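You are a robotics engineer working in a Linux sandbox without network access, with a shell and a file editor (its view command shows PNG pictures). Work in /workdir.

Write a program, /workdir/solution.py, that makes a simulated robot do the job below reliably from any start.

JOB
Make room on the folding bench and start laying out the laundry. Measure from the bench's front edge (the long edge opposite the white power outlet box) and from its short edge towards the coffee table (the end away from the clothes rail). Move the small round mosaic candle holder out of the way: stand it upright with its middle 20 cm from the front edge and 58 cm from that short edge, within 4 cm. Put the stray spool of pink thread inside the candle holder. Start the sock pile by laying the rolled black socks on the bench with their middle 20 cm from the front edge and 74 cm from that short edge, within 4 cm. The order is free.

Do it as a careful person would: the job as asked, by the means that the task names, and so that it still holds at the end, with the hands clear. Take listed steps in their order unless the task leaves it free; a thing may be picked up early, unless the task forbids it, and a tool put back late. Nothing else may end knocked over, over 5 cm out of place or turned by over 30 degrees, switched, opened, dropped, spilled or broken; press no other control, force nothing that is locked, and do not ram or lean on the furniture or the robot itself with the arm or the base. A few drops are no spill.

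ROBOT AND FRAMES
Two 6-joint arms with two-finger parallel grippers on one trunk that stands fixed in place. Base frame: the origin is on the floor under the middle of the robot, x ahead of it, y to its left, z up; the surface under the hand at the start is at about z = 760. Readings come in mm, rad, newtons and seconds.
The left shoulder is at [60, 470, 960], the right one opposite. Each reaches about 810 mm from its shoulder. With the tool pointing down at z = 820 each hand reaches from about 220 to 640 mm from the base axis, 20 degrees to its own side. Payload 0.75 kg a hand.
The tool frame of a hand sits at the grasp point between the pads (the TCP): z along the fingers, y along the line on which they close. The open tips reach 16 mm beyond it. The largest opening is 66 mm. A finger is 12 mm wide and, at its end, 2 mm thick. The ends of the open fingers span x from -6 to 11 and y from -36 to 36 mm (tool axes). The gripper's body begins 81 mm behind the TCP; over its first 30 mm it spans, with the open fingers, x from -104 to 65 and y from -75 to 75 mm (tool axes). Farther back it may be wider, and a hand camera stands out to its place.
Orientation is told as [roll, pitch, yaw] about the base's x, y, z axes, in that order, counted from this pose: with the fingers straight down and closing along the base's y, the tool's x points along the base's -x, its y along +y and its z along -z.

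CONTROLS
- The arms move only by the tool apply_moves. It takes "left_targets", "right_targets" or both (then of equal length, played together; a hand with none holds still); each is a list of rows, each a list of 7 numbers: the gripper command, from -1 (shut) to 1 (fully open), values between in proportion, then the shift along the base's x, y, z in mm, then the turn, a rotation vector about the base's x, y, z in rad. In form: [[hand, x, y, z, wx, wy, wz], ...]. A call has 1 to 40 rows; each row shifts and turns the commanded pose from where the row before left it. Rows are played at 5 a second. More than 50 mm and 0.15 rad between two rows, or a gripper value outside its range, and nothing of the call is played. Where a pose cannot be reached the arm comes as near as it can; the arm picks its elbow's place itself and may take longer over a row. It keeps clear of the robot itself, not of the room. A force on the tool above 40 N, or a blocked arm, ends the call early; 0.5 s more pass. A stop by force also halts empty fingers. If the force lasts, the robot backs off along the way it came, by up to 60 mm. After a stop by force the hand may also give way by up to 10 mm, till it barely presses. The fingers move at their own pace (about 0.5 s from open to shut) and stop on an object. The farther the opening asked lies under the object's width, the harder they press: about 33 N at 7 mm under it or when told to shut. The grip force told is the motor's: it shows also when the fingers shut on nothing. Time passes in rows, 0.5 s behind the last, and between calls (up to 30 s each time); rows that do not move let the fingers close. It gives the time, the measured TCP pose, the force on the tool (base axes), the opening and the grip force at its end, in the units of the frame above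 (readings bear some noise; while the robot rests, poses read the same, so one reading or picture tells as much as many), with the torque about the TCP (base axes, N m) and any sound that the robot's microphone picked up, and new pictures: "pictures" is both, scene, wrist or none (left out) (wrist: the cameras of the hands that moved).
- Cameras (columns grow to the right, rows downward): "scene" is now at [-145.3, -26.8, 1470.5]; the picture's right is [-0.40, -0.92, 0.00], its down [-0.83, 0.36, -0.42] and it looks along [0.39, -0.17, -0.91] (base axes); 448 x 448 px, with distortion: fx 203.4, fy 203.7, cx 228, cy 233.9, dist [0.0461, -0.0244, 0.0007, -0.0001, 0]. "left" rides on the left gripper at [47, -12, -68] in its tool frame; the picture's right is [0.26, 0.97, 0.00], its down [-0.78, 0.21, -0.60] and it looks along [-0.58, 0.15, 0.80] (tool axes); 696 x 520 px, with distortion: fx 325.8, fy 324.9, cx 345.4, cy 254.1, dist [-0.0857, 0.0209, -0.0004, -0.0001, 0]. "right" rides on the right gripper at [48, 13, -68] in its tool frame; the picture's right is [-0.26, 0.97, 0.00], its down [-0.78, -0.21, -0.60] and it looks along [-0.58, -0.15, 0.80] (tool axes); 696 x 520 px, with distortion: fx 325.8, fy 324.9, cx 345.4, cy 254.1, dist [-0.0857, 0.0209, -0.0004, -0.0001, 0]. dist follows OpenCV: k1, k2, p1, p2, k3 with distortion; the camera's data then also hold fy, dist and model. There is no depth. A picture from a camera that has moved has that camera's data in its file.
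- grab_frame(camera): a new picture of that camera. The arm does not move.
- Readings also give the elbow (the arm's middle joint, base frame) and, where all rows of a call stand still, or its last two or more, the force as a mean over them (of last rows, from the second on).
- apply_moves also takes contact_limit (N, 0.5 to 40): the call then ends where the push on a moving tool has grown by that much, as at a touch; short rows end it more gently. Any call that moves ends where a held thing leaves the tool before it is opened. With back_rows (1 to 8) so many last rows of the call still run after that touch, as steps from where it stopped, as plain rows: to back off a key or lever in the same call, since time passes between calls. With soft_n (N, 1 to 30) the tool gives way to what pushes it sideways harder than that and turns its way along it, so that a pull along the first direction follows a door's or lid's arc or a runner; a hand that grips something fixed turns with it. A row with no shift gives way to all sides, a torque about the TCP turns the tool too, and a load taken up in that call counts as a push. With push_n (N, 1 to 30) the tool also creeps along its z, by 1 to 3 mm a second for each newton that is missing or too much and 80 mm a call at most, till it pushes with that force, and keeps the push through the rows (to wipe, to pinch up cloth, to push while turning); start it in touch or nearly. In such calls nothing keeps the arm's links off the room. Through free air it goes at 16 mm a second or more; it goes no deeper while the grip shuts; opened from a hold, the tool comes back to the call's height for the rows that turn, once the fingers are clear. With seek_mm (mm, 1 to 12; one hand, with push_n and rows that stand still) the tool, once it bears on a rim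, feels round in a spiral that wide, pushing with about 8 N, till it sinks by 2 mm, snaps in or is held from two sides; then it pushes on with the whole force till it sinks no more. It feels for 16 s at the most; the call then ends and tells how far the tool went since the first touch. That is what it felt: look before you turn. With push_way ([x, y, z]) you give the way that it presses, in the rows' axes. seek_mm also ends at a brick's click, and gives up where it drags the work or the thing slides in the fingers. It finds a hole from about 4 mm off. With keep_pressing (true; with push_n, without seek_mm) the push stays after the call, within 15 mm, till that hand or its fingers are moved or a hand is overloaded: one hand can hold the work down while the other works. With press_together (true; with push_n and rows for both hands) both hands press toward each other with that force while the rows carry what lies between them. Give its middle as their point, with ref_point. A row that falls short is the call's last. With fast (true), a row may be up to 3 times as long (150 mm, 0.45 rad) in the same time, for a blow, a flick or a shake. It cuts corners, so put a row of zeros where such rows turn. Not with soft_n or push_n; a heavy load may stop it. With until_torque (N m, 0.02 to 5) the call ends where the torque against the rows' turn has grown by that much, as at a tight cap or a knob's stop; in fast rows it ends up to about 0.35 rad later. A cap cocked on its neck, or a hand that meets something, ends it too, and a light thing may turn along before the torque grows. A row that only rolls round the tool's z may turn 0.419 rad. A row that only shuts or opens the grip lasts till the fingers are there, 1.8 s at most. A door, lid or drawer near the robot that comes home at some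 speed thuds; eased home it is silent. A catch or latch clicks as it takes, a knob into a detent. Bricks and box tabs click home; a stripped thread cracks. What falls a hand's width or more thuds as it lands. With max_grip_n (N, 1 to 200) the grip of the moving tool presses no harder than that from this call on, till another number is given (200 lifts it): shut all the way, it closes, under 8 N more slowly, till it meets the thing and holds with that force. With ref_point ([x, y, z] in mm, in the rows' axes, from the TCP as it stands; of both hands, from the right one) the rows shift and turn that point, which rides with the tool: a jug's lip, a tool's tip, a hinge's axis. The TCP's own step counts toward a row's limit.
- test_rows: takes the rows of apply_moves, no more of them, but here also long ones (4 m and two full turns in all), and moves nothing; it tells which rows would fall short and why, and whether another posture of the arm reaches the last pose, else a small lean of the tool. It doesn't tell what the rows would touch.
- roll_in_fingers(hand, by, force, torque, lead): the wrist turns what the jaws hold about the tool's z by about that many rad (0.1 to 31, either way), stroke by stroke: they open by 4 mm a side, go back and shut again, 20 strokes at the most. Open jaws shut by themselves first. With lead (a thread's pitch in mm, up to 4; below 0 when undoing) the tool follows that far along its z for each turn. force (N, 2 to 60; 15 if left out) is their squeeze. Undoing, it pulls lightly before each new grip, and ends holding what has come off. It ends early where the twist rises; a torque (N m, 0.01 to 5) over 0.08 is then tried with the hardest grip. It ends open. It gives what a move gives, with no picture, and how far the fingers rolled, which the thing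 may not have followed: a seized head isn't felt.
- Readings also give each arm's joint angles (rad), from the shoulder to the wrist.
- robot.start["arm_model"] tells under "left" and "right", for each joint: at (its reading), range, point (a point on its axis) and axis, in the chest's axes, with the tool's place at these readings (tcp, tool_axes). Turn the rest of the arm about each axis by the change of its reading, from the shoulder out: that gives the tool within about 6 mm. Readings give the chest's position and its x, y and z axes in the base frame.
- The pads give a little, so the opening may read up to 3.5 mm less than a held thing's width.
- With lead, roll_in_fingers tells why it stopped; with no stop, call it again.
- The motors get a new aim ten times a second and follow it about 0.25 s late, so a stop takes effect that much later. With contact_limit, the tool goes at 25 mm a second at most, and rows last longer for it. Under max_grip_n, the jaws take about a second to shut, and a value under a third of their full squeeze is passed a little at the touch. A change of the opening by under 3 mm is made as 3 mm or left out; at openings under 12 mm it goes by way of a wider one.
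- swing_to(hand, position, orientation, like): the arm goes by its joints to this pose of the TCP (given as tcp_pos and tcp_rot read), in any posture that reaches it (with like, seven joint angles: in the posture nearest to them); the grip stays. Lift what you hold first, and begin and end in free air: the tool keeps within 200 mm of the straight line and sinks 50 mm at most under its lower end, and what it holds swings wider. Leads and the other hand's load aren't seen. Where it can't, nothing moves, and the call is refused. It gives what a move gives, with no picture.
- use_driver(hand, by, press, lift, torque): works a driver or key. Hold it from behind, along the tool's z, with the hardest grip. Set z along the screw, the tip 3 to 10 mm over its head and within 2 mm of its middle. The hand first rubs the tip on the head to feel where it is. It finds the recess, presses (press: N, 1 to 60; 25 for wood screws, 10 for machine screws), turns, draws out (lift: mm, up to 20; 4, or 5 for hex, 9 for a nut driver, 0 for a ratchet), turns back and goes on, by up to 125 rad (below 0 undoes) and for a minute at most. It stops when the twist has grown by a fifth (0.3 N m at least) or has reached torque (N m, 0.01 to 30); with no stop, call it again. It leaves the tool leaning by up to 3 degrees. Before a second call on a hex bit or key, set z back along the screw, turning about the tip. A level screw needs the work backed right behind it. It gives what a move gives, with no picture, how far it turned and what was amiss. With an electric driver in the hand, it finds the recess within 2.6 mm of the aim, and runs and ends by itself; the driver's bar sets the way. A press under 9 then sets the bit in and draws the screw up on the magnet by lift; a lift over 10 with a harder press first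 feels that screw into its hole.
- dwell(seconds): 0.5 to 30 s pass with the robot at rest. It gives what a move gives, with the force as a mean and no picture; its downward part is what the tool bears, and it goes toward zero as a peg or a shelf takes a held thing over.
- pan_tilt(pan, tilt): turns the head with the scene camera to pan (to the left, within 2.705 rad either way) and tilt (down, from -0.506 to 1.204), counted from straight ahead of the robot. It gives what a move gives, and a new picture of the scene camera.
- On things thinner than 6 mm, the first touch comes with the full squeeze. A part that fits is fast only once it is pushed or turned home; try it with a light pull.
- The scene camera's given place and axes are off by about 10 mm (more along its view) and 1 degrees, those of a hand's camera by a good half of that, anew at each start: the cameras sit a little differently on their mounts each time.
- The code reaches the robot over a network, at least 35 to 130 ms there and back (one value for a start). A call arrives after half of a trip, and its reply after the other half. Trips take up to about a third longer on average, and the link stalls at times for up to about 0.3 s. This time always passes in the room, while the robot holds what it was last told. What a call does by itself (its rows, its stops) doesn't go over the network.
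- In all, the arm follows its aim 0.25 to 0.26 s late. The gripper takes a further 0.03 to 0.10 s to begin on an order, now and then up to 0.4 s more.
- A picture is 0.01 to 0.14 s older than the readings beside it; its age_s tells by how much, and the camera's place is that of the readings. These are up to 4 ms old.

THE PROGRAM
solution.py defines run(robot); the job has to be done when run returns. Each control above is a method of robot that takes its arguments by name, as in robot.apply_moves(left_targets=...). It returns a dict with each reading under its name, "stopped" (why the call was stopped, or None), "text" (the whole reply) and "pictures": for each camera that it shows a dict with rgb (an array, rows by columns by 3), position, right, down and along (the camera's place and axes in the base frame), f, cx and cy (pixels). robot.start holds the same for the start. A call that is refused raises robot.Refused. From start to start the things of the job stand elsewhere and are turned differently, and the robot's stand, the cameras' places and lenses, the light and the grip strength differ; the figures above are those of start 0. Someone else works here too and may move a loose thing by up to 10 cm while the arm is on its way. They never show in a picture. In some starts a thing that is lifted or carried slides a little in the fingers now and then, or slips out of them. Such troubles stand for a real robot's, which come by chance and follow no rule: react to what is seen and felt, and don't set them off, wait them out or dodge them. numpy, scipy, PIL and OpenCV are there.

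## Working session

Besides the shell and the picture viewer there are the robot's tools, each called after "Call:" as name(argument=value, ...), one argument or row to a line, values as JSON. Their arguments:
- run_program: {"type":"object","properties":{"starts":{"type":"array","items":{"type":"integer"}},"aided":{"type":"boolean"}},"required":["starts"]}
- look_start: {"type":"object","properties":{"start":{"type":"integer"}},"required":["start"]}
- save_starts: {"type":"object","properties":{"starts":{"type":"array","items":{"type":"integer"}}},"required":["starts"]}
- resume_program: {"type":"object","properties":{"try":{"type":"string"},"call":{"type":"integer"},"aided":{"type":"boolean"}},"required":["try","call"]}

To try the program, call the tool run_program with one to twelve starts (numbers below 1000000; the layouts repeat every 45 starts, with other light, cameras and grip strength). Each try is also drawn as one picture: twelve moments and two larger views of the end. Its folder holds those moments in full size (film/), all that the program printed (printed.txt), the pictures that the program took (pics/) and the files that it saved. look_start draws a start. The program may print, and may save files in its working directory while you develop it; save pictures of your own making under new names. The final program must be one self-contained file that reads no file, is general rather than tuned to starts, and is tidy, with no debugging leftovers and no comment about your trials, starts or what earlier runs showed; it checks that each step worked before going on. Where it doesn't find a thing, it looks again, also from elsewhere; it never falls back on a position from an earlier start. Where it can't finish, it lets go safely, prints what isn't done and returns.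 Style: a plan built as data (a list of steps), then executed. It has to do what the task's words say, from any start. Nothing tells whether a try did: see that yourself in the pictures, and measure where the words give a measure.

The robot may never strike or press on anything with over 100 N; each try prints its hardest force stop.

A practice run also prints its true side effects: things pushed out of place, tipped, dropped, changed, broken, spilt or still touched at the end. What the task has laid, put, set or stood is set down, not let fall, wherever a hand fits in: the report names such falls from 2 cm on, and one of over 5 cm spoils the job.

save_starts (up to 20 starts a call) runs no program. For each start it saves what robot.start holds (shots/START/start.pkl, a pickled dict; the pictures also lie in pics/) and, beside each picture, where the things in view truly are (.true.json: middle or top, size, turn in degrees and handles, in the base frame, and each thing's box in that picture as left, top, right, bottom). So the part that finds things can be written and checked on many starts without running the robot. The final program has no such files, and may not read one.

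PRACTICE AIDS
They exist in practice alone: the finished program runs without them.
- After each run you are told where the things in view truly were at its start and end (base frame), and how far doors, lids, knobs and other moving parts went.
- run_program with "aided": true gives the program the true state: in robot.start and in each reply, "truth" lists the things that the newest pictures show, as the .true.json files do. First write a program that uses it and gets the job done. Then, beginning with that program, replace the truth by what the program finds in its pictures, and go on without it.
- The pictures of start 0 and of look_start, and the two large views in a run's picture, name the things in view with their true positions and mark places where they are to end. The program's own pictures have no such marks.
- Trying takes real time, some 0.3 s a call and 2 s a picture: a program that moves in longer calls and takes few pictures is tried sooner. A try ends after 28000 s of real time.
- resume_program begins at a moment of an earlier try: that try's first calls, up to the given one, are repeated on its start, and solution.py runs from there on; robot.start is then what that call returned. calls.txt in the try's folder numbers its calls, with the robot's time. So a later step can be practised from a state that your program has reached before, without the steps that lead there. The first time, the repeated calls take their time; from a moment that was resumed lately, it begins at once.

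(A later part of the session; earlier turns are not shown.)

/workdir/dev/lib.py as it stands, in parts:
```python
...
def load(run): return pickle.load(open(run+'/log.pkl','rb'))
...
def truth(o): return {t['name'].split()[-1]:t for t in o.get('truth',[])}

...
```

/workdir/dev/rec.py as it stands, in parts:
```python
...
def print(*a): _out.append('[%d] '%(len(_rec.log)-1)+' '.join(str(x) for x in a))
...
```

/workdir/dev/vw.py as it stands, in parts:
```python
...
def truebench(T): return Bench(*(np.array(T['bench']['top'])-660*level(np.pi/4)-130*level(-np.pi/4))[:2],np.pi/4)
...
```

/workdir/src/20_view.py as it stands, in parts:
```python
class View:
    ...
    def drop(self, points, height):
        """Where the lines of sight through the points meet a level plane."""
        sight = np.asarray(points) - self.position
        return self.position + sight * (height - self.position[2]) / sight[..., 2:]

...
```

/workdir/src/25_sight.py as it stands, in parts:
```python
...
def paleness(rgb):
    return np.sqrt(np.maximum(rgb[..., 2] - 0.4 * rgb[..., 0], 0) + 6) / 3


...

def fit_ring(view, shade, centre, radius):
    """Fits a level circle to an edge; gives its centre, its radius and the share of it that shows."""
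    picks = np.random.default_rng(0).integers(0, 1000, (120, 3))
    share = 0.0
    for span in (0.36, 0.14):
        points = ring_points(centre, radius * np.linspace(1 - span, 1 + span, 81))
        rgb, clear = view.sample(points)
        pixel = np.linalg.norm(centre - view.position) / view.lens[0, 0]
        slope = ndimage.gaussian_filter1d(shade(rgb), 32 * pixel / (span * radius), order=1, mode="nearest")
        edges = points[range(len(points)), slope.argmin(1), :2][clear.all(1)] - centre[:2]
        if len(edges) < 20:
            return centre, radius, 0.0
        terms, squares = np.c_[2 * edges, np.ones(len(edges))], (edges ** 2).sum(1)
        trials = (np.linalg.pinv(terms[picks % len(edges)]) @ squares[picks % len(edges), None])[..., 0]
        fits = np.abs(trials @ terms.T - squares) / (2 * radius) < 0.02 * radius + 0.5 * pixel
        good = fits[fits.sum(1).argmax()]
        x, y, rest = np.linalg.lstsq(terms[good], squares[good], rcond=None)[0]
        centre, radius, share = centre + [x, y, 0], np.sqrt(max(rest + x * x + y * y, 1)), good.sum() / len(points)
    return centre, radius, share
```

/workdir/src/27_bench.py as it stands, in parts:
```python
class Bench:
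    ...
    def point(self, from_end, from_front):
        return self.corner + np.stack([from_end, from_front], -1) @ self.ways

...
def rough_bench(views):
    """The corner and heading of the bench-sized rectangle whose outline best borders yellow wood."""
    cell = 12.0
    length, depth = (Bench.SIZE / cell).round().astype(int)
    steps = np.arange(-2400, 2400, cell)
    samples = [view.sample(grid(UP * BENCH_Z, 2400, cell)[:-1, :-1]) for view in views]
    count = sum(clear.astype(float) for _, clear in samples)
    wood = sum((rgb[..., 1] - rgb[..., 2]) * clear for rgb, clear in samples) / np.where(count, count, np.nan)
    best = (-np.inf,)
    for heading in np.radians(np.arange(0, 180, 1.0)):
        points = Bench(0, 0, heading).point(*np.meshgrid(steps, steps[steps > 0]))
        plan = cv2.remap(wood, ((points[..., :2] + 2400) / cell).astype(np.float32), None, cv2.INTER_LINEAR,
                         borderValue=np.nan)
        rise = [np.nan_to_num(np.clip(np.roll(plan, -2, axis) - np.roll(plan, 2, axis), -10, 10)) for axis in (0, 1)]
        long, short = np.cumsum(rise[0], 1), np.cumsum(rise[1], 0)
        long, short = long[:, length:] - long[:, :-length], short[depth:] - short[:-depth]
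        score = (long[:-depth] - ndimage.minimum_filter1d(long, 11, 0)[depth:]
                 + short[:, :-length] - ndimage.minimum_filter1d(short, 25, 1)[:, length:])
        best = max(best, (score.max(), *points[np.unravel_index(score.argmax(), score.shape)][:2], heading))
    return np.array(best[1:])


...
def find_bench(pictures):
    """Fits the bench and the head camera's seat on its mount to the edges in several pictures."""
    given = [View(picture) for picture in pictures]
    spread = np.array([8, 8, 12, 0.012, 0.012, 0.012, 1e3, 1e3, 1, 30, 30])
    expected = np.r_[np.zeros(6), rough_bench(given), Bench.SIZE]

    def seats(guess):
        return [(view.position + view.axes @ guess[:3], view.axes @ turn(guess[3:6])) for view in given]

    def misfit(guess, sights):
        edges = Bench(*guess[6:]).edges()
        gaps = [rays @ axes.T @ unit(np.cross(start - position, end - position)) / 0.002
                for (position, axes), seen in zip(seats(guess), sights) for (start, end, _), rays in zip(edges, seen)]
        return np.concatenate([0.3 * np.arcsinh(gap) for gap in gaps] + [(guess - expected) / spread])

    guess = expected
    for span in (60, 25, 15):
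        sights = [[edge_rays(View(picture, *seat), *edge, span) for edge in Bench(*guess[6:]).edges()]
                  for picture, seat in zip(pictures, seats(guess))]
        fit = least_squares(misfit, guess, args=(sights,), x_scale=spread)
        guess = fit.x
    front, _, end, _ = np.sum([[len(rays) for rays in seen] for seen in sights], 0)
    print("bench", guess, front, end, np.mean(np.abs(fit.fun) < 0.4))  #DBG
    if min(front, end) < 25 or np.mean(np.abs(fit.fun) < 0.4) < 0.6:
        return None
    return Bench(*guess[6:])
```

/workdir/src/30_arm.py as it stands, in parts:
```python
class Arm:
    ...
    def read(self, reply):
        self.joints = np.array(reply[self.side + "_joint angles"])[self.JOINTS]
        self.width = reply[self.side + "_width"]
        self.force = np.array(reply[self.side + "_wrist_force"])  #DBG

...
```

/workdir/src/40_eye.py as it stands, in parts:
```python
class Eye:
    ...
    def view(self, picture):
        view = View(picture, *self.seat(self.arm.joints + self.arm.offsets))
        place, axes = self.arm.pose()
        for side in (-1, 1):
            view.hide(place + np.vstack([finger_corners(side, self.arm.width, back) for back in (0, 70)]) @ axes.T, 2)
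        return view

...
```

```bash
cd /workdir && cat src/30_arm.py src/40_eye.py src/50_grips.py
```

```text
class Arm:
    """One arm, steered by its joint readings and what is known of their offsets."""

    JOINTS = [0, 1, 3, 4, 5, 6]
    SPAN, HAND_LENGTH, ELBOW_CRANK = 606.0, 200.0, 0.2

    def __init__(self, robot, side):
        self.robot, self.side = robot, side
        model = robot.start["arm_model"][side]
        chest = np.array(robot.start["chest position"])
        self.points = np.array(model["point"])[self.JOINTS] + chest
        self.axes = unit(np.array(model["axis"])[self.JOINTS])
        self.zero = np.array(model["at"])[self.JOINTS]
        self.limits = np.array(model["range"])[self.JOINTS]
        self.zero_place = np.array(model["tcp"]) + chest
        self.zero_axes = Rotation.from_matrix(np.transpose(model["tool_axes"])).as_matrix()
        self.shoulder = self.points[1]
        self.offsets, self.lead = np.zeros(6), np.zeros(6)
        self.opening = OPEN
        self.read(robot.start)

    def read(self, reply):
        self.joints = np.array(reply[self.side + "_joint angles"])[self.JOINTS]
        self.width = reply[self.side + "_width"]
        self.force = np.array(reply[self.side + "_wrist_force"])  #DBG

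    def chain(self, joints):
        """The tool's place, its axes and the Jacobian at these joint angles."""
        rotation, shift = np.eye(3), np.zeros(3)
        points, axes = [], []
        for point, axis, angle in zip(self.points, self.axes, joints - self.zero):
            points.append(rotation @ point + shift)
            axes.append(rotation @ axis)
            rotation = rotation @ turn(axis * angle)
            shift = points[-1] - rotation @ point
        place = rotation @ self.zero_place + shift
        jacobian = np.vstack([np.cross(axes, place - np.array(points)).T, np.transpose(axes)])
        return place, rotation @ self.zero_axes, jacobian

    def pose(self):
        return self.chain(self.joints + self.offsets)[:2]

    def solve(self, place, axes, joints):
        """The joint readings for a pose, nearest to the given ones."""
        weight = np.array([1, 1, 1, 200, 200, 200.0])
        for _ in range(40):
            at, now, jacobian = self.chain(joints + self.offsets)
            miss = np.r_[place - at, turn_between(now, axes)] * weight
            if np.linalg.norm(miss) < 0.1:
                return joints
            jacobian = jacobian * weight[:, None]
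            change = np.linalg.solve(jacobian.T @ jacobian + 30 * np.eye(6), jacobian.T @ miss)
            joints = joints + change * min(1, 0.3 / np.abs(change).max())
        raise Trouble("a place is out of reach")

    def strain(self, place, axes):
        """How awkward a pose is: a stretched elbow makes friction read as force, and a straight wrist spins."""
        way = place - self.HAND_LENGTH * axes[:, 2] - self.shoulder
        if np.linalg.norm(way) > self.SPAN:
            return np.inf
        waist, rise, fold = heading_of(way), np.arcsin(unit(way)[2]), np.arccos(np.linalg.norm(way) / self.SPAN)
        forearm = turn(UP * waist) @ turn([0, fold - rise, 0])
        twist, bend, roll = Rotation.from_matrix(forearm.T @ axes @ tool_axes(0, np.pi / 2).T).as_euler("XYX")
        elbow = 2 * fold + self.ELBOW_CRANK
        joints = np.array([waist, np.pi / 2 - rise - fold - self.ELBOW_CRANK, elbow, twist, bend, roll])
        room = np.minimum(joints - self.limits[:, 0], self.limits[:, 1] - joints).min()
        shortfalls = [(1.3 - elbow) / 0.2, (0.65 - bend) / 0.2, (0.2 - room) / 0.06]
        return np.sum(np.maximum(shortfalls, 0) ** 2) + (twist / 1.5) ** 4 + (roll / 2) ** 2

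    def give(self, place):
        """The slack that friction takes up in each joint, and the sag; both grow with the reach."""
        reach = apart(place, self.shoulder) / 1000
        slack = np.array([2.5, 8.5 + 31 * reach, 7.5, 2.0, 3.5, 3.0]) / 1000
        return slack, np.array([0, 0.1 * reach, 0, 0, 0, 0])

    def move(self, place, axes, opening=None, step=30.0, touching=False):
        """Goes straight to a pose, with each joint's command leading it by its slack."""
        start, start_axes = self.pose()
        shift, twist = place - start, turn_between(start_axes, axes)
        count = int(max(np.linalg.norm(shift) / step, np.linalg.norm(twist) / 0.11)) + 1
        slack, sag = self.give(start)
        was, joints, lead, rows = self.joints, self.joints, np.clip(self.lead, -slack, slack), []
        before = self.chain(joints + self.lead - sag)
        for part in np.arange(1, count + 1) / count:
            aim = self.solve(start + shift * part, turn(twist * part) @ start_axes, joints)
            slack, sag = self.give(start + shift * part)
            joints, lead = aim, np.where(np.abs(aim - joints) * count > 0.002, np.sign(aim - joints) * slack, lead)
            after = self.chain(joints + lead - sag)
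            row = np.r_[after[0] - before[0], turn_between(before[1], after[1])]
            pieces = int(max(np.linalg.norm(row[:3]) / 48, np.linalg.norm(row[3:]) / 0.145)) + 1
            rows += [row / pieces] * pieces
            before = after
        self.play(rows + [np.zeros(6)], opening)
        self.lead = joints + lead - self.joints
        print("   move", place.round(), (self.pose()[0] - place).round(1), turn_between(axes, self.pose()[1]).round(3), "q", self.joints, "F", self.force, "w", self.width)  #DBG
        if not touching:
            self.lead = np.where(np.abs(self.joints - was) > 0.004, lead, np.clip(self.lead, -slack, slack))

    def play(self, rows, opening, **options):
        self.opening = self.opening if opening is None else opening
        grip = float(np.clip(2 * self.opening / OPEN - 1, -1, 1))
        for first in range(0, len(rows), 40):
            targets = [[grip, *map(float, row)] for row in rows[first:first + 40]]
            reply = self.robot.apply_moves(**{self.side + "_targets": targets}, **options)
            self.read(reply)
            if reply["stopped"]:
                self.lead = np.zeros(6)
                raise Trouble(f"the arm was stopped ({reply['stopped']})")

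    def jaws(self, opening, rows=3, **options):
        self.play([np.zeros(6)] * rows, opening, **options)

    def lower(self, place, axes, heights):
        """Steps down through heights over a place till something bears the hand; gives the height reached."""
        for height in heights:
            self.move(place + height * UP, axes, step=8, touching=height != heights[0])
            reached = self.pose()[0][2] - place[2]
            if reached > height + 3.5 and height != heights[0]:
                self.move(*self.pose(), touching=True)
                break
        return reached

    def draw_back(self, distance):
        place, axes = self.pose()
        self.move(place - distance * axes[:, 2], axes, step=12)


class Eye:
    """A hand camera. Its sightings of round tops and of the bench's edge also tell how the joints read wrong."""

    SPREAD = np.radians([1.5, 0.6, 0.8, 3.0, 2.0, 2.5])

    def __init__(self, arm, bench):
        self.arm, self.bench = arm, bench
        view = View(arm.robot.start["pictures"][arm.side])
        self.mount = (view.position - arm.zero_place) @ arm.zero_axes, arm.zero_axes.T @ view.axes
        self.marks, self.latest, self.sightings, self.edge_sightings = [], {}, [], []

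    def picture(self):
        return self.arm.robot.grab_frame(camera=self.arm.side)["pictures"][self.arm.side]

    def find_mount(self, pictures):
        blend = dict(pictures[0], rgb=np.mean([picture["rgb"] for picture in pictures], 0))
        mount = locate_camera(View(blend, *self.mount), self.arm.width)
        self.mount = mount or self.mount
        return mount is not None

    def seat(self, joints):
        place, axes, _ = self.arm.chain(joints)
        return place + axes @ self.mount[0], axes @ self.mount[1]

    def view(self, picture):
        view = View(picture, *self.seat(self.arm.joints + self.arm.offsets))
        place, axes = self.arm.pose()
        for side in (-1, 1):
            view.hide(place + np.vstack([finger_corners(side, self.arm.width, back) for back in (0, 70)]) @ axes.T, 2)
        return view

    def adjust(self, marks, sightings):
        """Fits the joints' offsets and the places of the sighted tops to all that has been seen."""
        def misfit(guess):
            gaps = [guess[:6] / self.SPREAD]
            for mark, joints, seen in sightings:
                position, axes = self.seat(joints + guess[:6])
                expected = (np.r_[guess[6:].reshape(-1, 2)[mark], marks[mark][2]] - position) @ axes
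                distance = np.linalg.norm(seen)
                gaps.append(np.cross(expected, seen / distance) / (0.3 + distance / 250))
                gaps.append([np.arcsinh((np.linalg.norm(expected) - distance) / (distance / 105) ** 2)])
            for joints, rays in self.edge_sightings:
                position, axes = self.seat(joints + guess[:6])
                normal = unit(np.cross(self.bench.corner - position, self.bench.ways[0]))
                gaps.append(np.arcsinh(rays @ axes.T @ normal / 0.012))
            return np.concatenate(gaps)

        guess = np.r_[self.arm.offsets, np.ravel([mark[:2] for mark in marks])]
        return least_squares(misfit, guess, x_scale=np.r_[self.SPREAD, [10] * 2 * len(marks)], max_nfev=8)

    def note_edge(self, view):
        """Takes in the stretch of the bench's front edge that a view shows."""
        along, across = self.bench.measure(view.position)
        rays = edge_rays(view, self.bench.point(along - 100, 0), self.bench.point(along + 350, 0),
                         -self.bench.ways[1], 20 if self.edge_sightings else 45)
        if across < 20 or len(rays) < 16:
            return
        along, across = self.bench.measure(view.drop(view.position + rays @ view.axes.T, BENCH_Z)).T
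        rays = rays[np.abs(np.polyval(siegelslopes(across, along)[:2], along) - across) < 1.5]
        if len(rays) >= 16:
            self.edge_sightings = self.edge_sightings[-7:] + [(self.arm.joints, rays[[1, -2]])]
            self.arm.offsets = self.adjust(self.marks, self.sightings).x[:6]
            print("edge", len(rays), np.median(across).round(1), np.degrees(self.arm.offsets))  #DBG

    def note_top(self, name, seen):
        """Takes in a sighting of a round top, given in camera axes, and tells where that top is."""
        height = BENCH_Z + HEIGHT[name]
        position, axes = self.seat(self.arm.joints + self.arm.offsets)
        moved = self.marks + [np.r_[(position + axes @ seen)[:2], height]], len(self.marks), 9.0
        options = [moved] + ([(self.marks, self.latest[name], 0.0)] if name in self.latest else [])
        fits = [(self.adjust(marks, self.sightings + [(mark, self.arm.joints, seen)]), marks, mark, doubt)
                for marks, mark, doubt in options]
        fit, marks, mark, _ = min(fits, key=lambda option: option[0].cost + option[3])
        self.sightings = self.sightings[-24:] + [(mark, self.arm.joints, seen)]
        self.marks = [np.r_[spot, old[2]] for spot, old in zip(fit.x[6:].reshape(-1, 2), marks)]
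        self.latest[name], self.arm.offsets = mark, fit.x[:6]
        position, axes = self.seat(self.arm.joints + self.arm.offsets)
        sight = axes @ seen
        print("note", name, mark, [round(f[0].cost, 1) for f in fits], np.degrees(fit.x[:6]), position + sight)  #DBG
        return position + sight * (height - position[2]) / sight[2]


WALL_SLANT = 0.75
PAD_MIDDLE = 3.5
SPOOL_BITE = 7.0
CARRY_HEIGHT = 28.0

Handling = namedtuple("Handling", "squeeze least_width release_width")
HANDLING = {HOLDER: Handling(200, 1.2, 12.0), SPOOL: Handling(200, 15.0, 44.0), SOCKS: Handling(14, 8.0, OPEN)}


def wall_grip(mouth, azimuth, side, slant):
    """The holder is wider than the jaws, so they pinch its sloping wall with one finger in the mouth.

    The more the fingers slant, the less deep they fit in, and the closer to the wall the inner one must keep.
    """
    axes = tool_axes(azimuth + side * np.pi / 2, roll=-side * slant)
    depth, aside = 26 - 17 * slant, 8 * slant - 4.5
    return mouth + 20.5 * level(azimuth) - UP + axes @ [-PAD_MIDDLE, -side * aside, depth - TIP], axes


def tip_grip(point, heading, lean=0.0):
    """The pose that has the very ends of the fingers on either side of a point."""
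    axes = tool_axes(heading, lean)
    return point - axes @ [PAD_MIDDLE, 0, TIP], axes


def carried(pose, start, end, angle):
    """The hand's pose once what it holds has gone from start to end and turned about the vertical."""
    spin = turn(UP * angle)
    return end + spin @ (pose[0] - start), spin @ pose[1]


def route(name, start, end, others):
    """A point on the way and a lift that take a load round the other things, or else over them."""
    vias = grid((start + end) / 2, 160, 16).reshape(-1, 3)
    paths = np.concatenate([np.linspace(start, vias, 25), np.linspace(vias, end, 25)])
    lifts = np.full(len(vias), CARRY_HEIGHT)
    costs = apart(start, vias) + apart(vias, end) + 0.01 * apart(vias, (start + end) / 2)
    for other, place in others.items():
        gaps = apart(paths, place) - RADIUS[name] - RADIUS[other]
        blocked = gaps.min(0) < min(14, gaps[0, 0] - 1, gaps[-1, 0] - 1)
        lifts = np.maximum(lifts, blocked * (HEIGHT[other] + 20))
        costs += 4 * np.clip(35 - gaps.min(0), 0, 21)
    best = np.argmin(costs + 5 * lifts)
    return vias[best], lifts[best]
```

```bash
cd /workdir && cat src/60_work.py src/70_plan.py dev/build.sh dev/rec.py dev/o.sh
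```

```text
class Worker:
    """Does the steps of the plan with the right hand, and keeps track of where things were last seen."""

    HEAD_VIEWS = np.array([(-0.1, 0.7), (-0.3, 1.2), (-0.8, 0.9), (-1.3, 1.2), (-1.3, 0.6)])
    BARE_SPOTS = [(700, 120), (600, 150), (800, 100), (500, 150)]
    SEARCH_SPOTS = [(800, 150), (930, 150), (680, 150), (850, 270), (850, 40), (560, 200), (700, 300), (1030, 200)]

    def __init__(self, robot):
        self.robot = robot
        self.arm, self.idle_arm = Arm(robot, "right"), Arm(robot, "left")
        self.bench = self.eye = self.held = None
        self.head_pictures = []
        self.camera_seated = False
        self.places = {}
        self.socks_heading = 0.0

    # Moving about

    def bearing(self, place):
        return heading_of(place - self.arm.shoulder)

    def easiest(self, options, poses, cost):
        """Of several ways to do something, the one whose poses strain the arm least."""
        strains = [sum(self.arm.strain(*pose) for pose in poses(*option)) + cost(*option) for option in options]
        print("easiest", np.array(options[int(np.argmin(strains))]), round(min(strains), 1))  #DBG
        if min(strains) > 40:
            raise Trouble("a place is out of reach")
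        return options[int(np.argmin(strains))]

    def hover(self, place, height):
        """Brings the hand's camera to where it sees a place well."""
        heading = self.bearing(place)

        def poses(back, lean):
            return [(np.r_[place[:2], BENCH_Z + height] - back * level(heading), tool_axes(heading, lean))]

        options = [((height - 60) * np.tan(lean + ahead), lean)
                   for lean in np.arange(0, 1.0, 0.15) for ahead in (0, 0.2)]
        best = self.easiest(options, poses, lambda back, lean: lean + back / 100)
        self.rise()
        self.arm.move(*poses(*best)[0], OPEN, step=40)

    def rise(self):
        """Draws the hand back along its fingers till it is over everything on the bench."""
        place, axes = self.arm.pose()
        if place[2] < BENCH_Z + 110:
            self.arm.draw_back(min((BENCH_Z + 125 - place[2]) / -axes[2, 2], 130))

    def clear_hands(self):
        self.rise()
        self.arm.move(np.array([300.0, -300.0, 1080.0]), tool_axes(0.5), OPEN, step=40)
        if self.idle_arm.pose()[0][1] < 400:
            self.idle_arm.move(np.array([330.0, 450.0, 1060.0]), tool_axes(0), step=40)

    def hands_are_clear(self):
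        return self.arm.pose()[0][2] > 1060 and self.idle_arm.pose()[0][1] > 400

    # Looking

    def measure_bench(self):
        """Looks over the bench with the head camera, from slightly other angles each time."""
        for pan, tilt in self.HEAD_VIEWS - 0.02 * len(self.head_pictures):
            self.head_pictures.append(self.robot.pan_tilt(pan=float(pan), tilt=float(tilt))["pictures"]["scene"])
        self.bench = find_bench(self.head_pictures)

    def bench_is_measured(self):
        return self.bench is not None

    def seat_camera(self):
        """Finds how the hand's camera sits, by the fingers as they show against the wood."""
        self.eye, pictures = Eye(self.arm, self.bench), []
        for spot in self.BARE_SPOTS:
            self.hover(self.bench.point(*spot), 170)
            pictures.append(self.eye.picture())
            if self.eye.find_mount(pictures):
                self.camera_seated = True
                self.look(pictures[-1])
                return

    def camera_is_seated(self):
        return self.camera_seated

    def look(self, picture=None):
        """Notes every thing that the hand's camera shows, and gives their names."""
        picture = picture or self.eye.picture()
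        self.eye.note_edge(self.eye.view(picture))
        view = self.eye.view(picture)
        near = view.drop(view.position + view.rays([view.lens[0, 2], 150])[0], BENCH_Z + 40)
        half = min(1.2 * np.linalg.norm(near - view.position), 320)
        seen = set()
        for name in RINGS:
            top = find_top(view, name, near, half, self.bench) if name != self.held else None
            if top is not None:
                inside = name == SPOOL and self.is_near(HOLDER, top, 25)
                self.places[name] = top if inside else self.eye.note_top(name, (top - view.position) @ view.axes)
                seen.add(name)
        socks = find_socks(self.eye.view(picture), near, half, self.bench)
        if socks and not self.is_near(HOLDER, socks[0], 55):
            self.places[SOCKS], self.socks_heading = socks
            seen.add(SOCKS)
        print("seen", *[(n, self.places[n].round(), err(n, self.places[n])) for n in seen])  #DBG
        return seen

    def is_near(self, name, place, distance):
        return name in self.places and apart(self.places[name], place) < distance

    def find_things(self):
        for spot in self.SEARCH_SPOTS:
            self.hover(self.bench.point(*spot), 210)
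            self.look()
            if self.things_are_found():
                return

    def things_are_found(self):
        return len(self.places) == len(HANDLING)

    def find(self, name):
        """Looks for a thing where it was last seen and then all over, and ends hovering over it."""
        def is_there():
            self.hover(self.places[name], 150)
            return name in self.look()

        spots = [self.places[name]] if name in self.places else []
        if spots and is_there():
            return self.places[name]
        for spot in spots + [self.bench.point(*spot) for spot in self.SEARCH_SPOTS]:
            self.hover(spot, 210)
            if name in self.look() and is_there():
                return self.places[name]
        raise Trouble(f"the {name} cannot be found")

    # Handling

    def pick(self, name, grip, stages):
        """Closes in on a thing along the fingers, with a look at each stage, and grips it."""
        for back, opening in stages:
            aim = self.places[name]
            place, axes = grip(aim)
            self.arm.move(place - back * axes[:, 2], axes, opening, step=25)
            if name not in self.look() or not self.is_near(name, aim, 6 + back / 5):
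                raise Trouble(f"the {name} is no longer where it was")
        place, axes = grip(self.places[name])
        self.arm.move(place, axes, step=9, touching=True)
        snap(self, "at grip")  #DBG
        if np.linalg.norm(self.arm.pose()[0] - place) > 9:
            raise Trouble(f"the fingers do not get round the {name}")
        self.arm.jaws(0, rows=5, max_grip_n=HANDLING[name].squeeze)
        self.held, self.grip_height = name, self.arm.pose()[0][2]
        self.check_grip()

    def check_grip(self):
        if self.arm.width < HANDLING[self.held].least_width:
            raise Trouble(f"the {self.held} is not in the fingers")

    def carry(self, pose, end):
        """Takes the held thing low over the bench; gives the hand's pose that would set it down."""
        start = self.places[self.held]
        end = np.r_[end[:2], start[2]]
        others = {name: place for name, place in self.places.items() if apart(place, start) > 25}
        via, lift = route(self.held, start, end, others)
        legs = [(via, apart(start, via) / (apart(start, via) + apart(via, end) + 1e-6)), (end, 1.0)]

        def poses(angle):
            return [carried(pose, start, point + lift * UP, share * angle) for point, share in legs]

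        angle, = self.easiest(np.arange(-2.0, 2.1, 0.25)[:, None], poses, lambda angle: 0.3 * angle ** 2)
        print("route", via, lift)  #DBG
        self.arm.move(pose[0] + lift * UP, self.arm.pose()[1], step=12)
        snap(self, "lifted")  #DBG
        self.check_grip()
        for waypoint in poses(angle):
            self.arm.move(*waypoint, step=24)
            self.check_grip()
        snap(self, "carried")  #DBG
        self.places.update({name: np.r_[end[:2], place[2]] for name, place in self.places.items() if name not in others})
        return carried(pose, start, end, angle)

    def set_down(self, place, axes):
        self.arm.lower(place, axes, np.arange(18.0, -1 if self.held == SOCKS else -16, -3))
        snap(self, "down")  #DBG
        self.arm.jaws(HANDLING[self.held].release_width, max_grip_n=200)
        self.held = None
        snap(self, "open")  #DBG
        self.rise()

    def let_go(self):
        """After a mishap: sets down what is still held, and gets the hand out from among the things."""
        place, axes = self.arm.pose()
        if self.held: snap(self, "mishap")  #DBG
        if self.held:
            self.places[self.held] = np.r_[place[:2], self.places[self.held][2]]
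            if self.arm.width >= HANDLING[self.held].least_width:
                self.set_down(np.r_[place[:2], self.grip_height], axes)
            self.held = None
        self.rise()

    # The job

    def is_at(self, name, *spot):
        """Whether a thing is seen, upright, well within the tolerance of its spot on the bench."""
        goal = self.bench.point(*spot)
        return self.is_near(name, goal, 60) and apart(self.find(name), goal) < 25

    def stand_holder(self, name, *spot):
        mouth = self.find(name)
        options = [(self.bearing(mouth) + swing, side, slant) for swing in np.arange(-2.0, 2.1, 0.25)
                   for side in (-1, 1) for slant in np.arange(0.58, 1.0, 0.06)]
        azimuth, side, slant = self.easiest(options, lambda *way: [wall_grip(mouth, *way)],
                                            lambda *way: 90 * (way[2] - 0.58) ** 2)
        self.pick(name, lambda top: wall_grip(top, azimuth, side, slant), [(65, 40), (36, 26 - 16 * slant)])
        hanging = self.arm.pose()[0], wall_grip(mouth, azimuth, side, WALL_SLANT)[1]
        self.set_down(*self.carry(hanging, self.bench.point(*spot)))

    def put_spool(self):
        top = self.find(SPOOL)
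        heading = self.bearing(top)
        lean, = self.easiest(np.arange(0, 1.1, 0.1)[:, None], lambda lean: [tip_grip(top + 30 * UP, heading, lean)],
                             lambda lean: 10 * lean)
        self.pick(SPOOL, lambda top: tip_grip(top - SPOOL_BITE * UP, heading, lean), [(50, 60), (20, 48)])
        top, (place, axes) = self.places[SPOOL], self.arm.pose()
        self.places[SPOOL] = top - axes[:, 1] * ((top - place) @ axes[:, 1])
        print("in hand", (top - place) @ axes)  #DBG
        mouth = self.places[HOLDER]
        place, axes = self.carry((place, axes), mouth + 85 * level(heading_of(top - mouth)))
        hold = place - self.places[SPOOL]
        above = HEIGHT[SPOOL] + 20
        self.arm.move(np.r_[place[:2], (mouth + hold)[2] + above], axes, step=20)
        self.arm.move(mouth + hold + above * axes[:, 2] / axes[2, 2] - 42 * axes[:, 1], axes, step=20)
        if HOLDER not in self.look():
            raise Trouble("the candle holder is no longer where it was")
        self.check_grip()
        level_with_rim = self.places[HOLDER] + hold
        self.arm.move(level_with_rim + above * UP, axes, step=15)
        snap(self, "over")  #DBG
        if self.arm.lower(level_with_rim, axes, [54, 47, 42, 37, 24, 10, 4]) > 12:
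            raise Trouble("the spool does not go into the candle holder")
        snap(self, "in")  #DBG
        for height in (4, 8, 12):
            self.arm.move(level_with_rim + height * UP, axes, 33, touching=True)
            self.arm.jaws(33)
            self.arm.jaws(18)
            if self.arm.width < 21:
                break
        self.held, self.places[SPOOL] = None, self.places[HOLDER]
        snap(self, "released")  #DBG
        self.rise()

    def spool_is_in(self):
        if HOLDER not in self.places or not self.is_near(SPOOL, self.places[HOLDER], 25):
            return False
        self.hover(self.places[HOLDER], 150)
        return {HOLDER, SPOOL} <= self.look() and self.is_near(SPOOL, self.places[HOLDER], 25)

    def lay_socks(self, name, *spot):
        middle = self.find(name)
        options = [(self.socks_heading + flip, lean) for flip in (0, np.pi) for lean in (0, 0.3, 0.6)]
        heading, lean = self.easiest(options, lambda *way: [tip_grip(middle, *way)], lambda heading, lean: 5 * lean)

        def grip(middle):
            swing = (self.socks_heading - heading + np.pi / 2) % np.pi - np.pi / 2
            return tip_grip(middle - 15 * UP, heading + swing, lean)

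        self.pick(name, grip, [(100, OPEN), (60, OPEN)])
        self.set_down(*self.carry(self.arm.pose(), self.bench.point(*spot)))


Step = namedtuple("Step", "words act check arguments attempts vital")

PLAN = [
    Step("clear the view", Worker.clear_hands, Worker.hands_are_clear, (), 2, False),
    Step("measure the bench", Worker.measure_bench, Worker.bench_is_measured, (), 3, True),
    Step("calibrate the hand camera", Worker.seat_camera, Worker.camera_is_seated, (), 2, True),
    Step("find the things", Worker.find_things, Worker.things_are_found, (), 1, False),
    Step("stand the candle holder in its place", Worker.stand_holder, Worker.is_at, (HOLDER, 580, 200), 6, False),
    Step("put the spool into the candle holder", Worker.put_spool, Worker.spool_is_in, (), 6, False),
    Step("lay the socks in their place", Worker.lay_socks, Worker.is_at, (SOCKS, 740, 200), 6, False),
    Step("take the hands away", Worker.clear_hands, Worker.hands_are_clear, (), 2, False),
]


def carry_out(worker, step):
    """Does a step over till its check holds, and tells whether it does."""
    for attempt in range(step.attempts + 1):
        try:
            worker.let_go()
            if step.check(worker, *step.arguments):
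                return True
            if attempt < step.attempts:
                print("STEP", step.words)  #DBG
                step.act(worker, *step.arguments)
        except (Trouble, worker.robot.Refused) as trouble:
            print(f"While trying to {step.words}: {trouble}")
    return False


def run(robot):
    for number, step in enumerate(PLAN):
        worker = Worker(robot) if number == 0 else worker
        if not carry_out(worker, step):
            print("Not done:", step.words)
            if step.vital:
                return
cd /workdir; cat src/*.py dev/rec.py > solution.py && python3 -c "import solution"

import pickle
np.set_printoptions(precision=2,suppress=True,linewidth=200)
class Rec:
    def __init__(s,robot):
        s.r=robot; s.log=[('start',{},robot.start)]; s.start=robot.start; s.Refused=robot.Refused; s.last=robot.start
    def __getattr__(s,n):
        f=getattr(s.r,n)
        def g(**k):
            o=f(**k); s.log.append((n,k,o)); s.last=o
            return o
        return g
    def save(s): pickle.dump(s.log,open('log.pkl','wb'))
import builtins
_out=[]
def print(*a): _out.append('[%d] '%(len(_rec.log)-1)+' '.join(str(x) for x in a))
_run=run
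def run(robot):
    global _rec
    _rec=Rec(robot); _out.clear()
    try: _run(_rec)
    finally:
        _rec.save(); open('out.txt','w').write('\n'.join(_out).replace('np.float64','').replace('array','')+'\n')
def _tr(n):
    for _,_,o in reversed(_rec.log):
        for t in o.get('truth',[]):
            if t['name'].endswith(n): return t
def err(n,p):
    t=_tr(n)
    return None if t is None else (p[:2]-t['centre'][:2]).round()
def snap(w,tag):
    if 'truth' not in w.robot.start: return
    w.eye.picture();print('SNAP',tag,'w',w.arm.width,'tcp',w.arm.pose()[0].round(),*[(t['centre'],t.get('tilt')) for t in map(_tr,(HOLDER,SPOOL,SOCKS)) if t])
#!/bin/bash
# o.sh run lo hi [grep -v pattern]
awk -F'[][]' -v lo=$2 -v hi=$3 '$2>=lo && $2<=hi' /workdir/runs/$1/out.txt | grep -vE "${4:-zzzz}" | sed 's/  */ /g; s/\[ /[/g; s/\. / /g; s/\.\]/]/g; s/\.0,/,/g; s/\.0\]/]/g;s/ \]/]/g' | cut -c1-170
```

```bash
cd /workdir && python3 - <<'E'
p='src/25_sight.py'
s=open(p).read()
s=s.replace('''def fit_ring(view, shade, centre, radius, thickness):
    """Fits a level disc to an edge; gives its top's centre, its radius and the share of its edge that shows."""''','''def fit_ring(view, shade, centre, radius):
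    """Fits a level circle to an edge; gives its centre, its radius and the share of it that shows."""''')
s=s.replace('''        edges = points[range(len(points)), slope.argmin(1)][clear.all(1)]
        facing = ((edges - centre) * (view.position - edges)).sum(1, keepdims=True) > 0
        edges = (view.drop(edges, centre[2] - thickness * facing) - centre)[:, :2]
''','''        edges = points[range(len(points)), slope.argmin(1), :2][clear.all(1)] - centre[:2]
''')
s=s.replace('''    return np.sqrt(rgb[..., 2] + 1) / 4''','''    return np.sqrt(np.maximum(rgb[..., 2] - 0.4 * rgb[..., 0], 0) + 6) / 3''')
open(p,'w').write(s)
E
sh dev/build.sh; cat dev/vw.py dev/t27.py dev/t28.py dev/t30.py dev/pp.py; cat dev/lib.py | head -60; ls runs/009_start0 shots | head -60
```

```text
from lib import *
import re,builtins,json
def truebench(T): return Bench(*(np.array(T['bench']['top'])-660*level(np.pi/4)-130*level(-np.pi/4))[:2],np.pi/4)
def views(run):
    L=load(run);a=Arm(Fake(L[0][2]),'right');txt=open(run+'/out.txt').read()
    m=re.findall(r'note .*?\] \[([^\]]*)\] \[',txt)
    if not m: return
    a.offsets=np.radians([float(x) for x in m[-1].split()])
    T={};e=None
    for i,(n,k,o) in enumerate(L):
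        T.update(truth(o))
        if 'right_width' in o:a.read(o)
        if not i or 'right' not in o['pictures']:continue
        if e is None:
            e=Eye(a,truebench(T) if T else None);e.find_mount([o['pictures']['right']])
        yield i,a,e.view(o['pictures']['right']),dict(T),e.bench
from vw import *
ims=[]
for run,ids in (('0',[11,13]),('7',[15,85]),('12',[17,87]),('1',[94]),('4',[108])):
    for i,a,v,T,B in views('runs/009_start'+run):
        if i in ids:
            c=np.array(T['holder']['centre']);c[2]=828
            im=gam(v.rgb,.6);im[cv2.Canny(v.clear*255,10,20)>0]=(0,255,0);ims.append(im[:300,150:550])
            cand=ring_candidates(v,darkness,c,30,18.7);print(run,i,len(cand),end=' ')
            for g in cand[:1]:
                f=fit_ring(v,darkness,g,18.7);print(f,is_mouth(v,*f[:2]))
            if i>50:
                for g in ring_candidates(v,paleness,c-25*UP,25,14.1)[:2]:
                    f=fit_ring(v,paleness,g,14.1);disc=v.sample(ring_points(f[0],f[1]*np.linspace(.45,.75,5)))[0].reshape(-1,3)
                    print('   sp',f,is_flange(v,*f[:2]),np.median(disc,0),np.percentile(disc[:,2],[10,90]),v.sample(ring_points(f[0],f[1]*np.array([0,.1]),8))[0][...,2].min(),unit(v.position-f[0]))
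mont(ims,4,400,'view/a.png')
from lib import *
ims=[]
for s in (6,7):
    L=load(f'runs/009_start{s}');P=[o['pictures']['scene'] for n,k,o in L if n=='pan_tilt'];views=[View(p) for p in P]
    samples = [view.sample(grid(UP * BENCH_Z, 2400, 12)[:-1, :-1]) for view in views]
    count = sum(clear.astype(float) for _, clear in samples)+1e-6
    rgb=sum(r*c[...,None] for r,c in samples)/count[...,None]
    ims+=[gam(rgb,.7),gam(np.dstack([(rgb[...,1]-rgb[...,2])*6]*3),1)]
mont(ims,4,400,'view/a.png')
from vw import *
W=lambda k:(lambda rgb:np.sqrt(np.maximum(rgb[...,2]-k*rgb[...,0],0)+6)/3)
S={(k,t):(W(k),t) for k in(0,.4) for t in (0,2,3,4,5)}
A={k:[] for k in S};H={k:[] for k in S}
for run in sorted(glob.glob('runs/009_*')):
    for i,a,v,T,B in views(run):
        if 'spool' not in T or i>100 or T['spool']['tilt']>5: continue
        top=np.array(T['spool']['centre'])+21.5*UP
        if 'holder' in T and apart(top,np.array(T['holder']['centre']))<20 and top[2]<815: continue
        d=np.linalg.norm(top-v.position);hand=25<a.width<28
        if hand: top=a.pose()[0]+a.pose()[1]@[3,0,9]
        if d>330 or v.sample(ring_points(top,[16]))[1].mean()<(.3 if hand else .95): continue
        for k,(f,t) in S.items():
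            cs=[top] if hand else ring_candidates(v,f,top,15,14.1)[:2]
            c,r,s=max([x for x in [fit_ring(v,f,c,14.1,t) for c in cs] if x[1]>12]+[(top,14.1,0)],key=lambda x:x[2])
            (H if hand else A)[k].append([s,r,d])
for X in(A,H):
  for k in S:
    x=np.array(X[k]);n=x[:,2]<170;print(k,len(x),'share',np.percentile(x[:,0],[0,5,25,50]),'r near',np.percentile(x[n,1],[5,25,50,75,95]),'far',np.percentile(x[~n,1],[5,50,95]) if (~n).any() else '')
from lib import *
ims=[]
for arg in sys.argv[2:]:
    run,ids=arg.split(':');L=load(glob.glob(f'runs/{run}')[0])
    for i in map(int,ids.split(',')):
        for c,p in L[i][2]['pictures'].items():
            im=gam(p['rgb'],.65);cv2.putText(im,run[-2:]+':'+str(i),(5,510),0,1.3,(0,255,0),3);ims.append(im)
w=int(sys.argv[1]);mont(ims,min(len(ims),1600//w),w,'view/a.png')
import glob,sys,pickle
sys.path.insert(0,'/workdir/dev')
from mont import mont
for _f in sorted(glob.glob('/workdir/src/*.py')): exec(compile(open(_f).read(),_f,'exec'))
np.set_printoptions(precision=2,suppress=True,linewidth=200)
def gam(i,g=0.6): return np.ascontiguousarray((255*(np.clip(i,0,255)/255.)**g).astype(np.uint8)[...,::-1])
def load(run): return pickle.load(open(run+'/log.pkl','rb'))
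class Fake:
    def __init__(s,st): s.start=st
def truth(o): return {t['name'].split()[-1]:t for t in o.get('truth',[])}

def scat(x,y,c,xr,yr,W=340,H=260):
    im=np.full((H,W,3),255,np.uint8);X=lambda v:int((v-xr[0])/(xr[1]-xr[0])*W);Y=lambda v:int(H-(v-yr[0])/(yr[1]-yr[0])*H)
    for v in np.linspace(*yr,11): cv2.line(im,(0,Y(v)),(W,Y(v)),(210,210,210));cv2.putText(im,'%g'%v,(0,Y(v)),0,.35,(0,0,0))
    for v in np.linspace(*xr,7): cv2.line(im,(X(v),0),(X(v),H),(210,210,210));cv2.putText(im,'%g'%v,(X(v),H-3),0,.35,(0,0,0))
    for a,b,k in zip(x,y,cv2.applyColorMap((np.clip(c,0,1)*255).astype(np.uint8),cv2.COLORMAP_JET).reshape(-1,3)): cv2.circle(im,(X(a),Y(b)),3,k.tolist(),-1)
    cv2.rectangle(im,(0,0),(W-1,H-1),0);return im
runs/009_start0:
calls.txt
film
film.png
log.pkl
out.txt
pics
printed.txt
solution.py

shots:
0
1
10
11
12
13
14
15
16
17
18
19
2
20
21
22
23
24
25
26
27
28
29
3
30
31
32
33
34
4
5
6
7
8
9
```

View /workdir/start0/pics/000_scene.png

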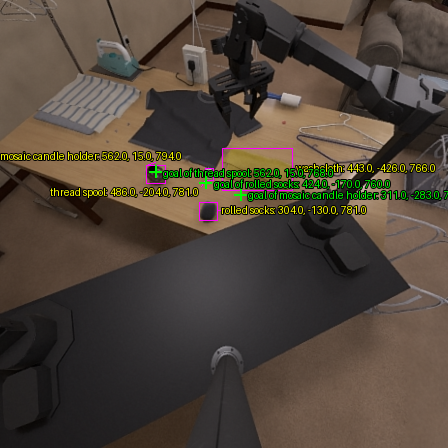

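```bash
cd /workdir && python3 - <<'E'
p='src/27_bench.py'
s=open(p).read()
s=s.replace('''whose outline best borders yellow wood."""''','''that best covers and outlines the yellow wood."""''')
s=s.replace('''    best = (-np.inf,)
''','''    lit = 0.7 * np.nanpercentile(wood, 97)
    best = (-np.inf,)
''')
s=s.replace('''        score = (long[:-depth] - ndimage.minimum_filter1d(long, 11, 0)[depth:]
                 + short[:, :-length] - ndimage.minimum_filter1d(short, 25, 1)[:, length:])
''','''        area = cv2.boxFilter(1.0 * (plan > lit), -1, (length, depth), anchor=(0, 0), normalize=False)
        score = (long[:-depth] - ndimage.minimum_filter1d(long, 11, 0)[depth:] + short[:, :-length]
                 - ndimage.minimum_filter1d(short, 25, 1)[:, length:] + 0.5 * area[:-depth, :-length])
''')
s=s.replace("min(front, end) < 25 or np.mean(np.abs(fit.fun) < 0.4) < 0.6","min(front, end) < 40 or np.mean(np.abs(fit.fun) < 0.4) < 0.85")
open(p,'w').write(s)
E
cat > dev/t31.py <<'E'
from vw import *
import time
for run in sorted(glob.glob(sys.argv[1])):
    L=load(run);P=[o['pictures']['scene'] for n,k,o in L if n=='pan_tilt'][:5]
    T={}
    for n,k,o in L: T.update(truth(o))
    t=time.time();B=find_bench(P);tb=truebench(T)
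    print(run,round(time.time()-t,1),None if B is None else [(B.point(*g)-tb.point(*g))[:2] for g in((580,200),(740,200))])
E
cd /workdir && PYTHONPATH=dev python3 dev/t31.py 'runs/009_*'
```

```text
Traceback (most recent call last):
  File "/workdir/dev/t31.py", line 1, in <module>
    from vw import *
  File "/workdir/dev/vw.py", line 1, in <module>
    from lib import *
  File "/workdir/dev/lib.py", line 3, in <module>
    from mont import mont
  File "/workdir/dev/mont.py", line 1, in <module>
    import sys,cv2,numpy as np
ModuleNotFoundError: No module named 'cv2'
```

```bash
cd /workdir && echo $PYTHONPATH; python3 dev/t31.py 'runs/009_*'
```

```text
bench [   2.12   -8.55  -12.53    0.01   -0.     -0.   -239.2  -546.92    0.79 1831.14  945.71] 110 132 0.9501246882793017
runs/009_start0 1.2 [array([1.25, 5.18]), array([1.18, 5.25])]
bench [  -0.39    4.63   13.24    0.      0.01   -0.01 -202.44 -521.11    0.79 1836.58  949.31] 105 115 0.9764705882352941
runs/009_start1 1.2 [array([ 1.58, -4.14]), array([ 1.34, -3.9 ])]
bench [  -2.9     2.93   16.61   -0.01    0.      0.02 -236.7  -551.46    0.79 1832.68  952.35] 105 130 0.9536585365853658
runs/009_start12 2.6 [array([3.17, 1.83]), array([2.86, 2.14])]
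bench [   2.21   -1.13    7.9    -0.     -0.      0.01 -235.92 -552.46    0.79 1833.14  948.7 ] 93 102 0.9555555555555556
runs/009_start14 1.1 [array([4.09, 0.54]), array([3.84, 0.79])]
bench [   0.98   -3.57    3.53    0.01   -0.      0.   -236.58 -552.08    0.79 1829.14  947.31] 97 141 0.9800995024875622
runs/009_start18 1.0 [array([3.74, 0.31]), array([3.61, 0.44])]
bench [   1.7    -0.93   -3.37    0.     -0.      0.01 -202.97 -515.06    0.79 1829.89  947.35] 94 105 0.966321243523316
runs/009_start25 1.1 [array([1.  , 2.02]), array([0.73, 2.29])]
bench [   1.63    5.22  -19.99   -0.01    0.01    0.01 -307.91 -620.33    0.79 1830.98  947.26] 102 156 0.967816091954023
runs/009_start3 1.1 [array([3.32, 2.23]), array([3.16, 2.39])]
bench [   6.18    1.79  -13.34    0.      0.02   -0.   -309.55 -621.35    0.79 1832.95  948.87] 104 159 0.974477958236659
runs/009_start4 1.1 [array([1.55, 1.46]), array([1.34, 1.67])]
bench [  -2.22   -1.97  -17.86    0.01   -0.01    0.01 -238.19 -552.92    0.79 1826.32  944.8 ] 110 111 0.9543269230769231
runs/009_start5 1.0 [array([ 2.03, -0.35]), array([ 1.87, -0.18])]
bench [  -3.75   -4.12   -0.31   -0.     -0.01    0.02 -239.68 -551.78    0.79 1832.7   949.16] 109 133 0.9479392624728851
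runs/009_start6 1.0 [array([0.17, 1.56]), array([-0.16,  1.89])]
bench [  -3.19    6.21   -3.76   -0.01   -0.01    0.01 -168.82 -553.67    0.79 1833.48  949.57] 123 123 0.9734513274336283
runs/009_start7 1.0 [array([ 0.29, -0.87]), array([ 0.07, -0.66])]
bench [   7.4     2.54  -14.8     0.01   -0.01    0.01 -274.31 -586.84    0.79 1834.5   950.25] 104 144 0.9749430523917996
runs/009_start9 1.1 [array([0.6 , 1.37]), array([0.31, 1.66])]
```

```bash
cd /workdir && ls shots/0 shots/0/pics; python3 - <<'E'
import json,glob,numpy as np
lv=lambda h:np.array([np.cos(h),np.sin(h)])
for s in range(35):
    T={}
    for f in glob.glob(f'shots/{s}/pics/*.true.json'):
        d=json.load(open(f))
        for t in (d if isinstance(d,list) else d.get('things',d.get('truth'))): T[t['name'].split()[-1]]=t
    if 'bench' not in T: print(s,list(T));continue
    c=np.array(T['bench']['top'][:2])-660*lv(np.pi/4)-130*lv(-np.pi/4)
    m=lambda p:((np.array(p[:2])-c)@np.array([lv(np.pi/4),lv(-np.pi/4)]).T).round().astype(int).tolist()
    print(s,'shoulder',m([60,-470]),{k:m(t['centre']) for k,t in T.items() if 'centre' in t and k!='bench'})
E
```

```text
shots/0:
pics
start.pkl

shots/0/pics:
000_left.json
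000_left.png
000_left.true.json
000_right.json
000_right.png
000_right.true.json
000_scene.json
000_scene.png
000_scene.true.json
0 shoulder [270, 155] {'holder': [968, 167], 'spool': [760, 268], 'socks': [683, 87], 'washcloth': [572, 394]}
1 shoulder [219, 155] {'holder': [822, 70], 'spool': [777, 254], 'socks': [683, 88], 'washcloth': [571, 394]}
2 shoulder [320, 155] {'holder': [768, 39], 'spool': [768, 272], 'socks': [683, 88], 'washcloth': [572, 394]}
3 shoulder [370, 155] {'holder': [837, 195], 'spool': [918, 254], 'socks': [683, 88], 'washcloth': [572, 395]}
4 shoulder [370, 155] {'holder': [970, 88], 'spool': [927, 271], 'socks': [683, 88], 'washcloth': [572, 395]}
5 shoulder [270, 155] {'holder': [735, 198], 'spool': [784, 294], 'socks': [683, 87], 'washcloth': [572, 394]}
6 shoulder [270, 155] {'holder': [780, 173], 'spool': [834, 287], 'socks': [683, 87], 'washcloth': [572, 394]}
7 shoulder [220, 105] {'holder': [813, 155], 'spool': [854, 285], 'socks': [683, 87], 'washcloth': [572, 394]}
8 shoulder [270, 155] {'holder': [936, 171], 'spool': [784, 275], 'socks': [683, 87], 'washcloth': [572, 394]}
9 shoulder [320, 155] {'holder': [786, 122], 'spool': [972, 282], 'socks': [683, 88], 'washcloth': [572, 394]}
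10 shoulder [320, 155] {'holder': [910, 83], 'spool': [891, 273], 'socks': [683, 88], 'washcloth': [572, 394]}
11 shoulder [320, 155] {'holder': [946, 79], 'spool': [786, 269], 'socks': [683, 88], 'washcloth': [572, 394]}
12 shoulder [270, 155] {'holder': [758, 124], 'spool': [821, 295], 'socks': [683, 87], 'washcloth': [572, 394]}
13 shoulder [270, 105] {'holder': [759, 109], 'spool': [852, 271], 'socks': [683, 88], 'washcloth': [572, 394]}
14 shoulder [270, 155] {'holder': [960, 181], 'spool': [724, 257], 'socks': [683, 87], 'washcloth': [572, 394]}
15 shoulder [270, 155] {'holder': [766, 171], 'spool': [830, 272], 'socks': [683, 87], 'washcloth': [572, 394]}
16 shoulder [270, 155] {'holder': [812, 83], 'spool': [781, 258], 'socks': [683, 87], 'washcloth': [572, 394]}
17 shoulder [369, 155] {'holder': [967, 167], 'spool': [975, 257], 'socks': [683, 88], 'washcloth': [571, 394]}
18 shoulder [270, 155] {'holder': [966, 160], 'spool': [873, 265], 'socks': [683, 87], 'washcloth': [572, 394]}
19 shoulder [270, 155] {'holder': [830, 151], 'spool': [836, 286], 'socks': [683, 87]}
20 shoulder [270, 155] {'holder': [836, 57], 'spool': [833, 290], 'socks': [683, 87], 'washcloth': [572, 394]}
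21 shoulder [270, 155] {'holder': [927, 107], 'spool': [744, 252], 'socks': [683, 87], 'washcloth': [572, 394]}
22 shoulder [370, 155] {'holder': [828, 66], 'spool': [928, 252], 'socks': [683, 88], 'washcloth': [572, 395]}
23 shoulder [320, 105] {'holder': [784, 100], 'spool': [881, 267], 'socks': [683, 88], 'washcloth': [572, 395]}
24 shoulder [270, 155] {'holder': [929, 41], 'spool': [813, 266], 'socks': [683, 87], 'washcloth': [572, 394]}
25 shoulder [219, 155] {'holder': [912, 68], 'spool': [816, 266], 'socks': [683, 88], 'washcloth': [571, 394]}
26 shoulder [370, 155] {'holder': [940, 205], 'spool': [773, 253], 'socks': [683, 88], 'washcloth': [572, 395]}
27 shoulder [219, 155] {'holder': [862, 127], 'spool': [778, 255], 'socks': [683, 88], 'washcloth': [571, 394]}
28 shoulder [270, 105] {'holder': [946, 71], 'spool': [850, 265], 'socks': [683, 88]}
29 shoulder [320, 155] {'holder': [970, 143], 'spool': [802, 262], 'socks': [683, 88], 'washcloth': [572, 394]}
30 shoulder [270, 155] {'holder': [942, 37], 'spool': [863, 269], 'socks': [683, 87], 'washcloth': [572, 394]}
31 shoulder [320, 155] {'holder': [937, 48], 'spool': [895, 288], 'socks': [683, 88], 'washcloth': [572, 394]}
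32 shoulder [270, 155] {'holder': [840, 148], 'spool': [773, 278], 'socks': [683, 87], 'washcloth': [572, 394]}
33 shoulder [320, 155] {'holder': [970, 122], 'spool': [959, 252], 'socks': [683, 88]}
34 shoulder [270, 105] {'holder': [965, 104], 'spool': [838, 283], 'socks': [683, 88], 'washcloth': [572, 394]}
```

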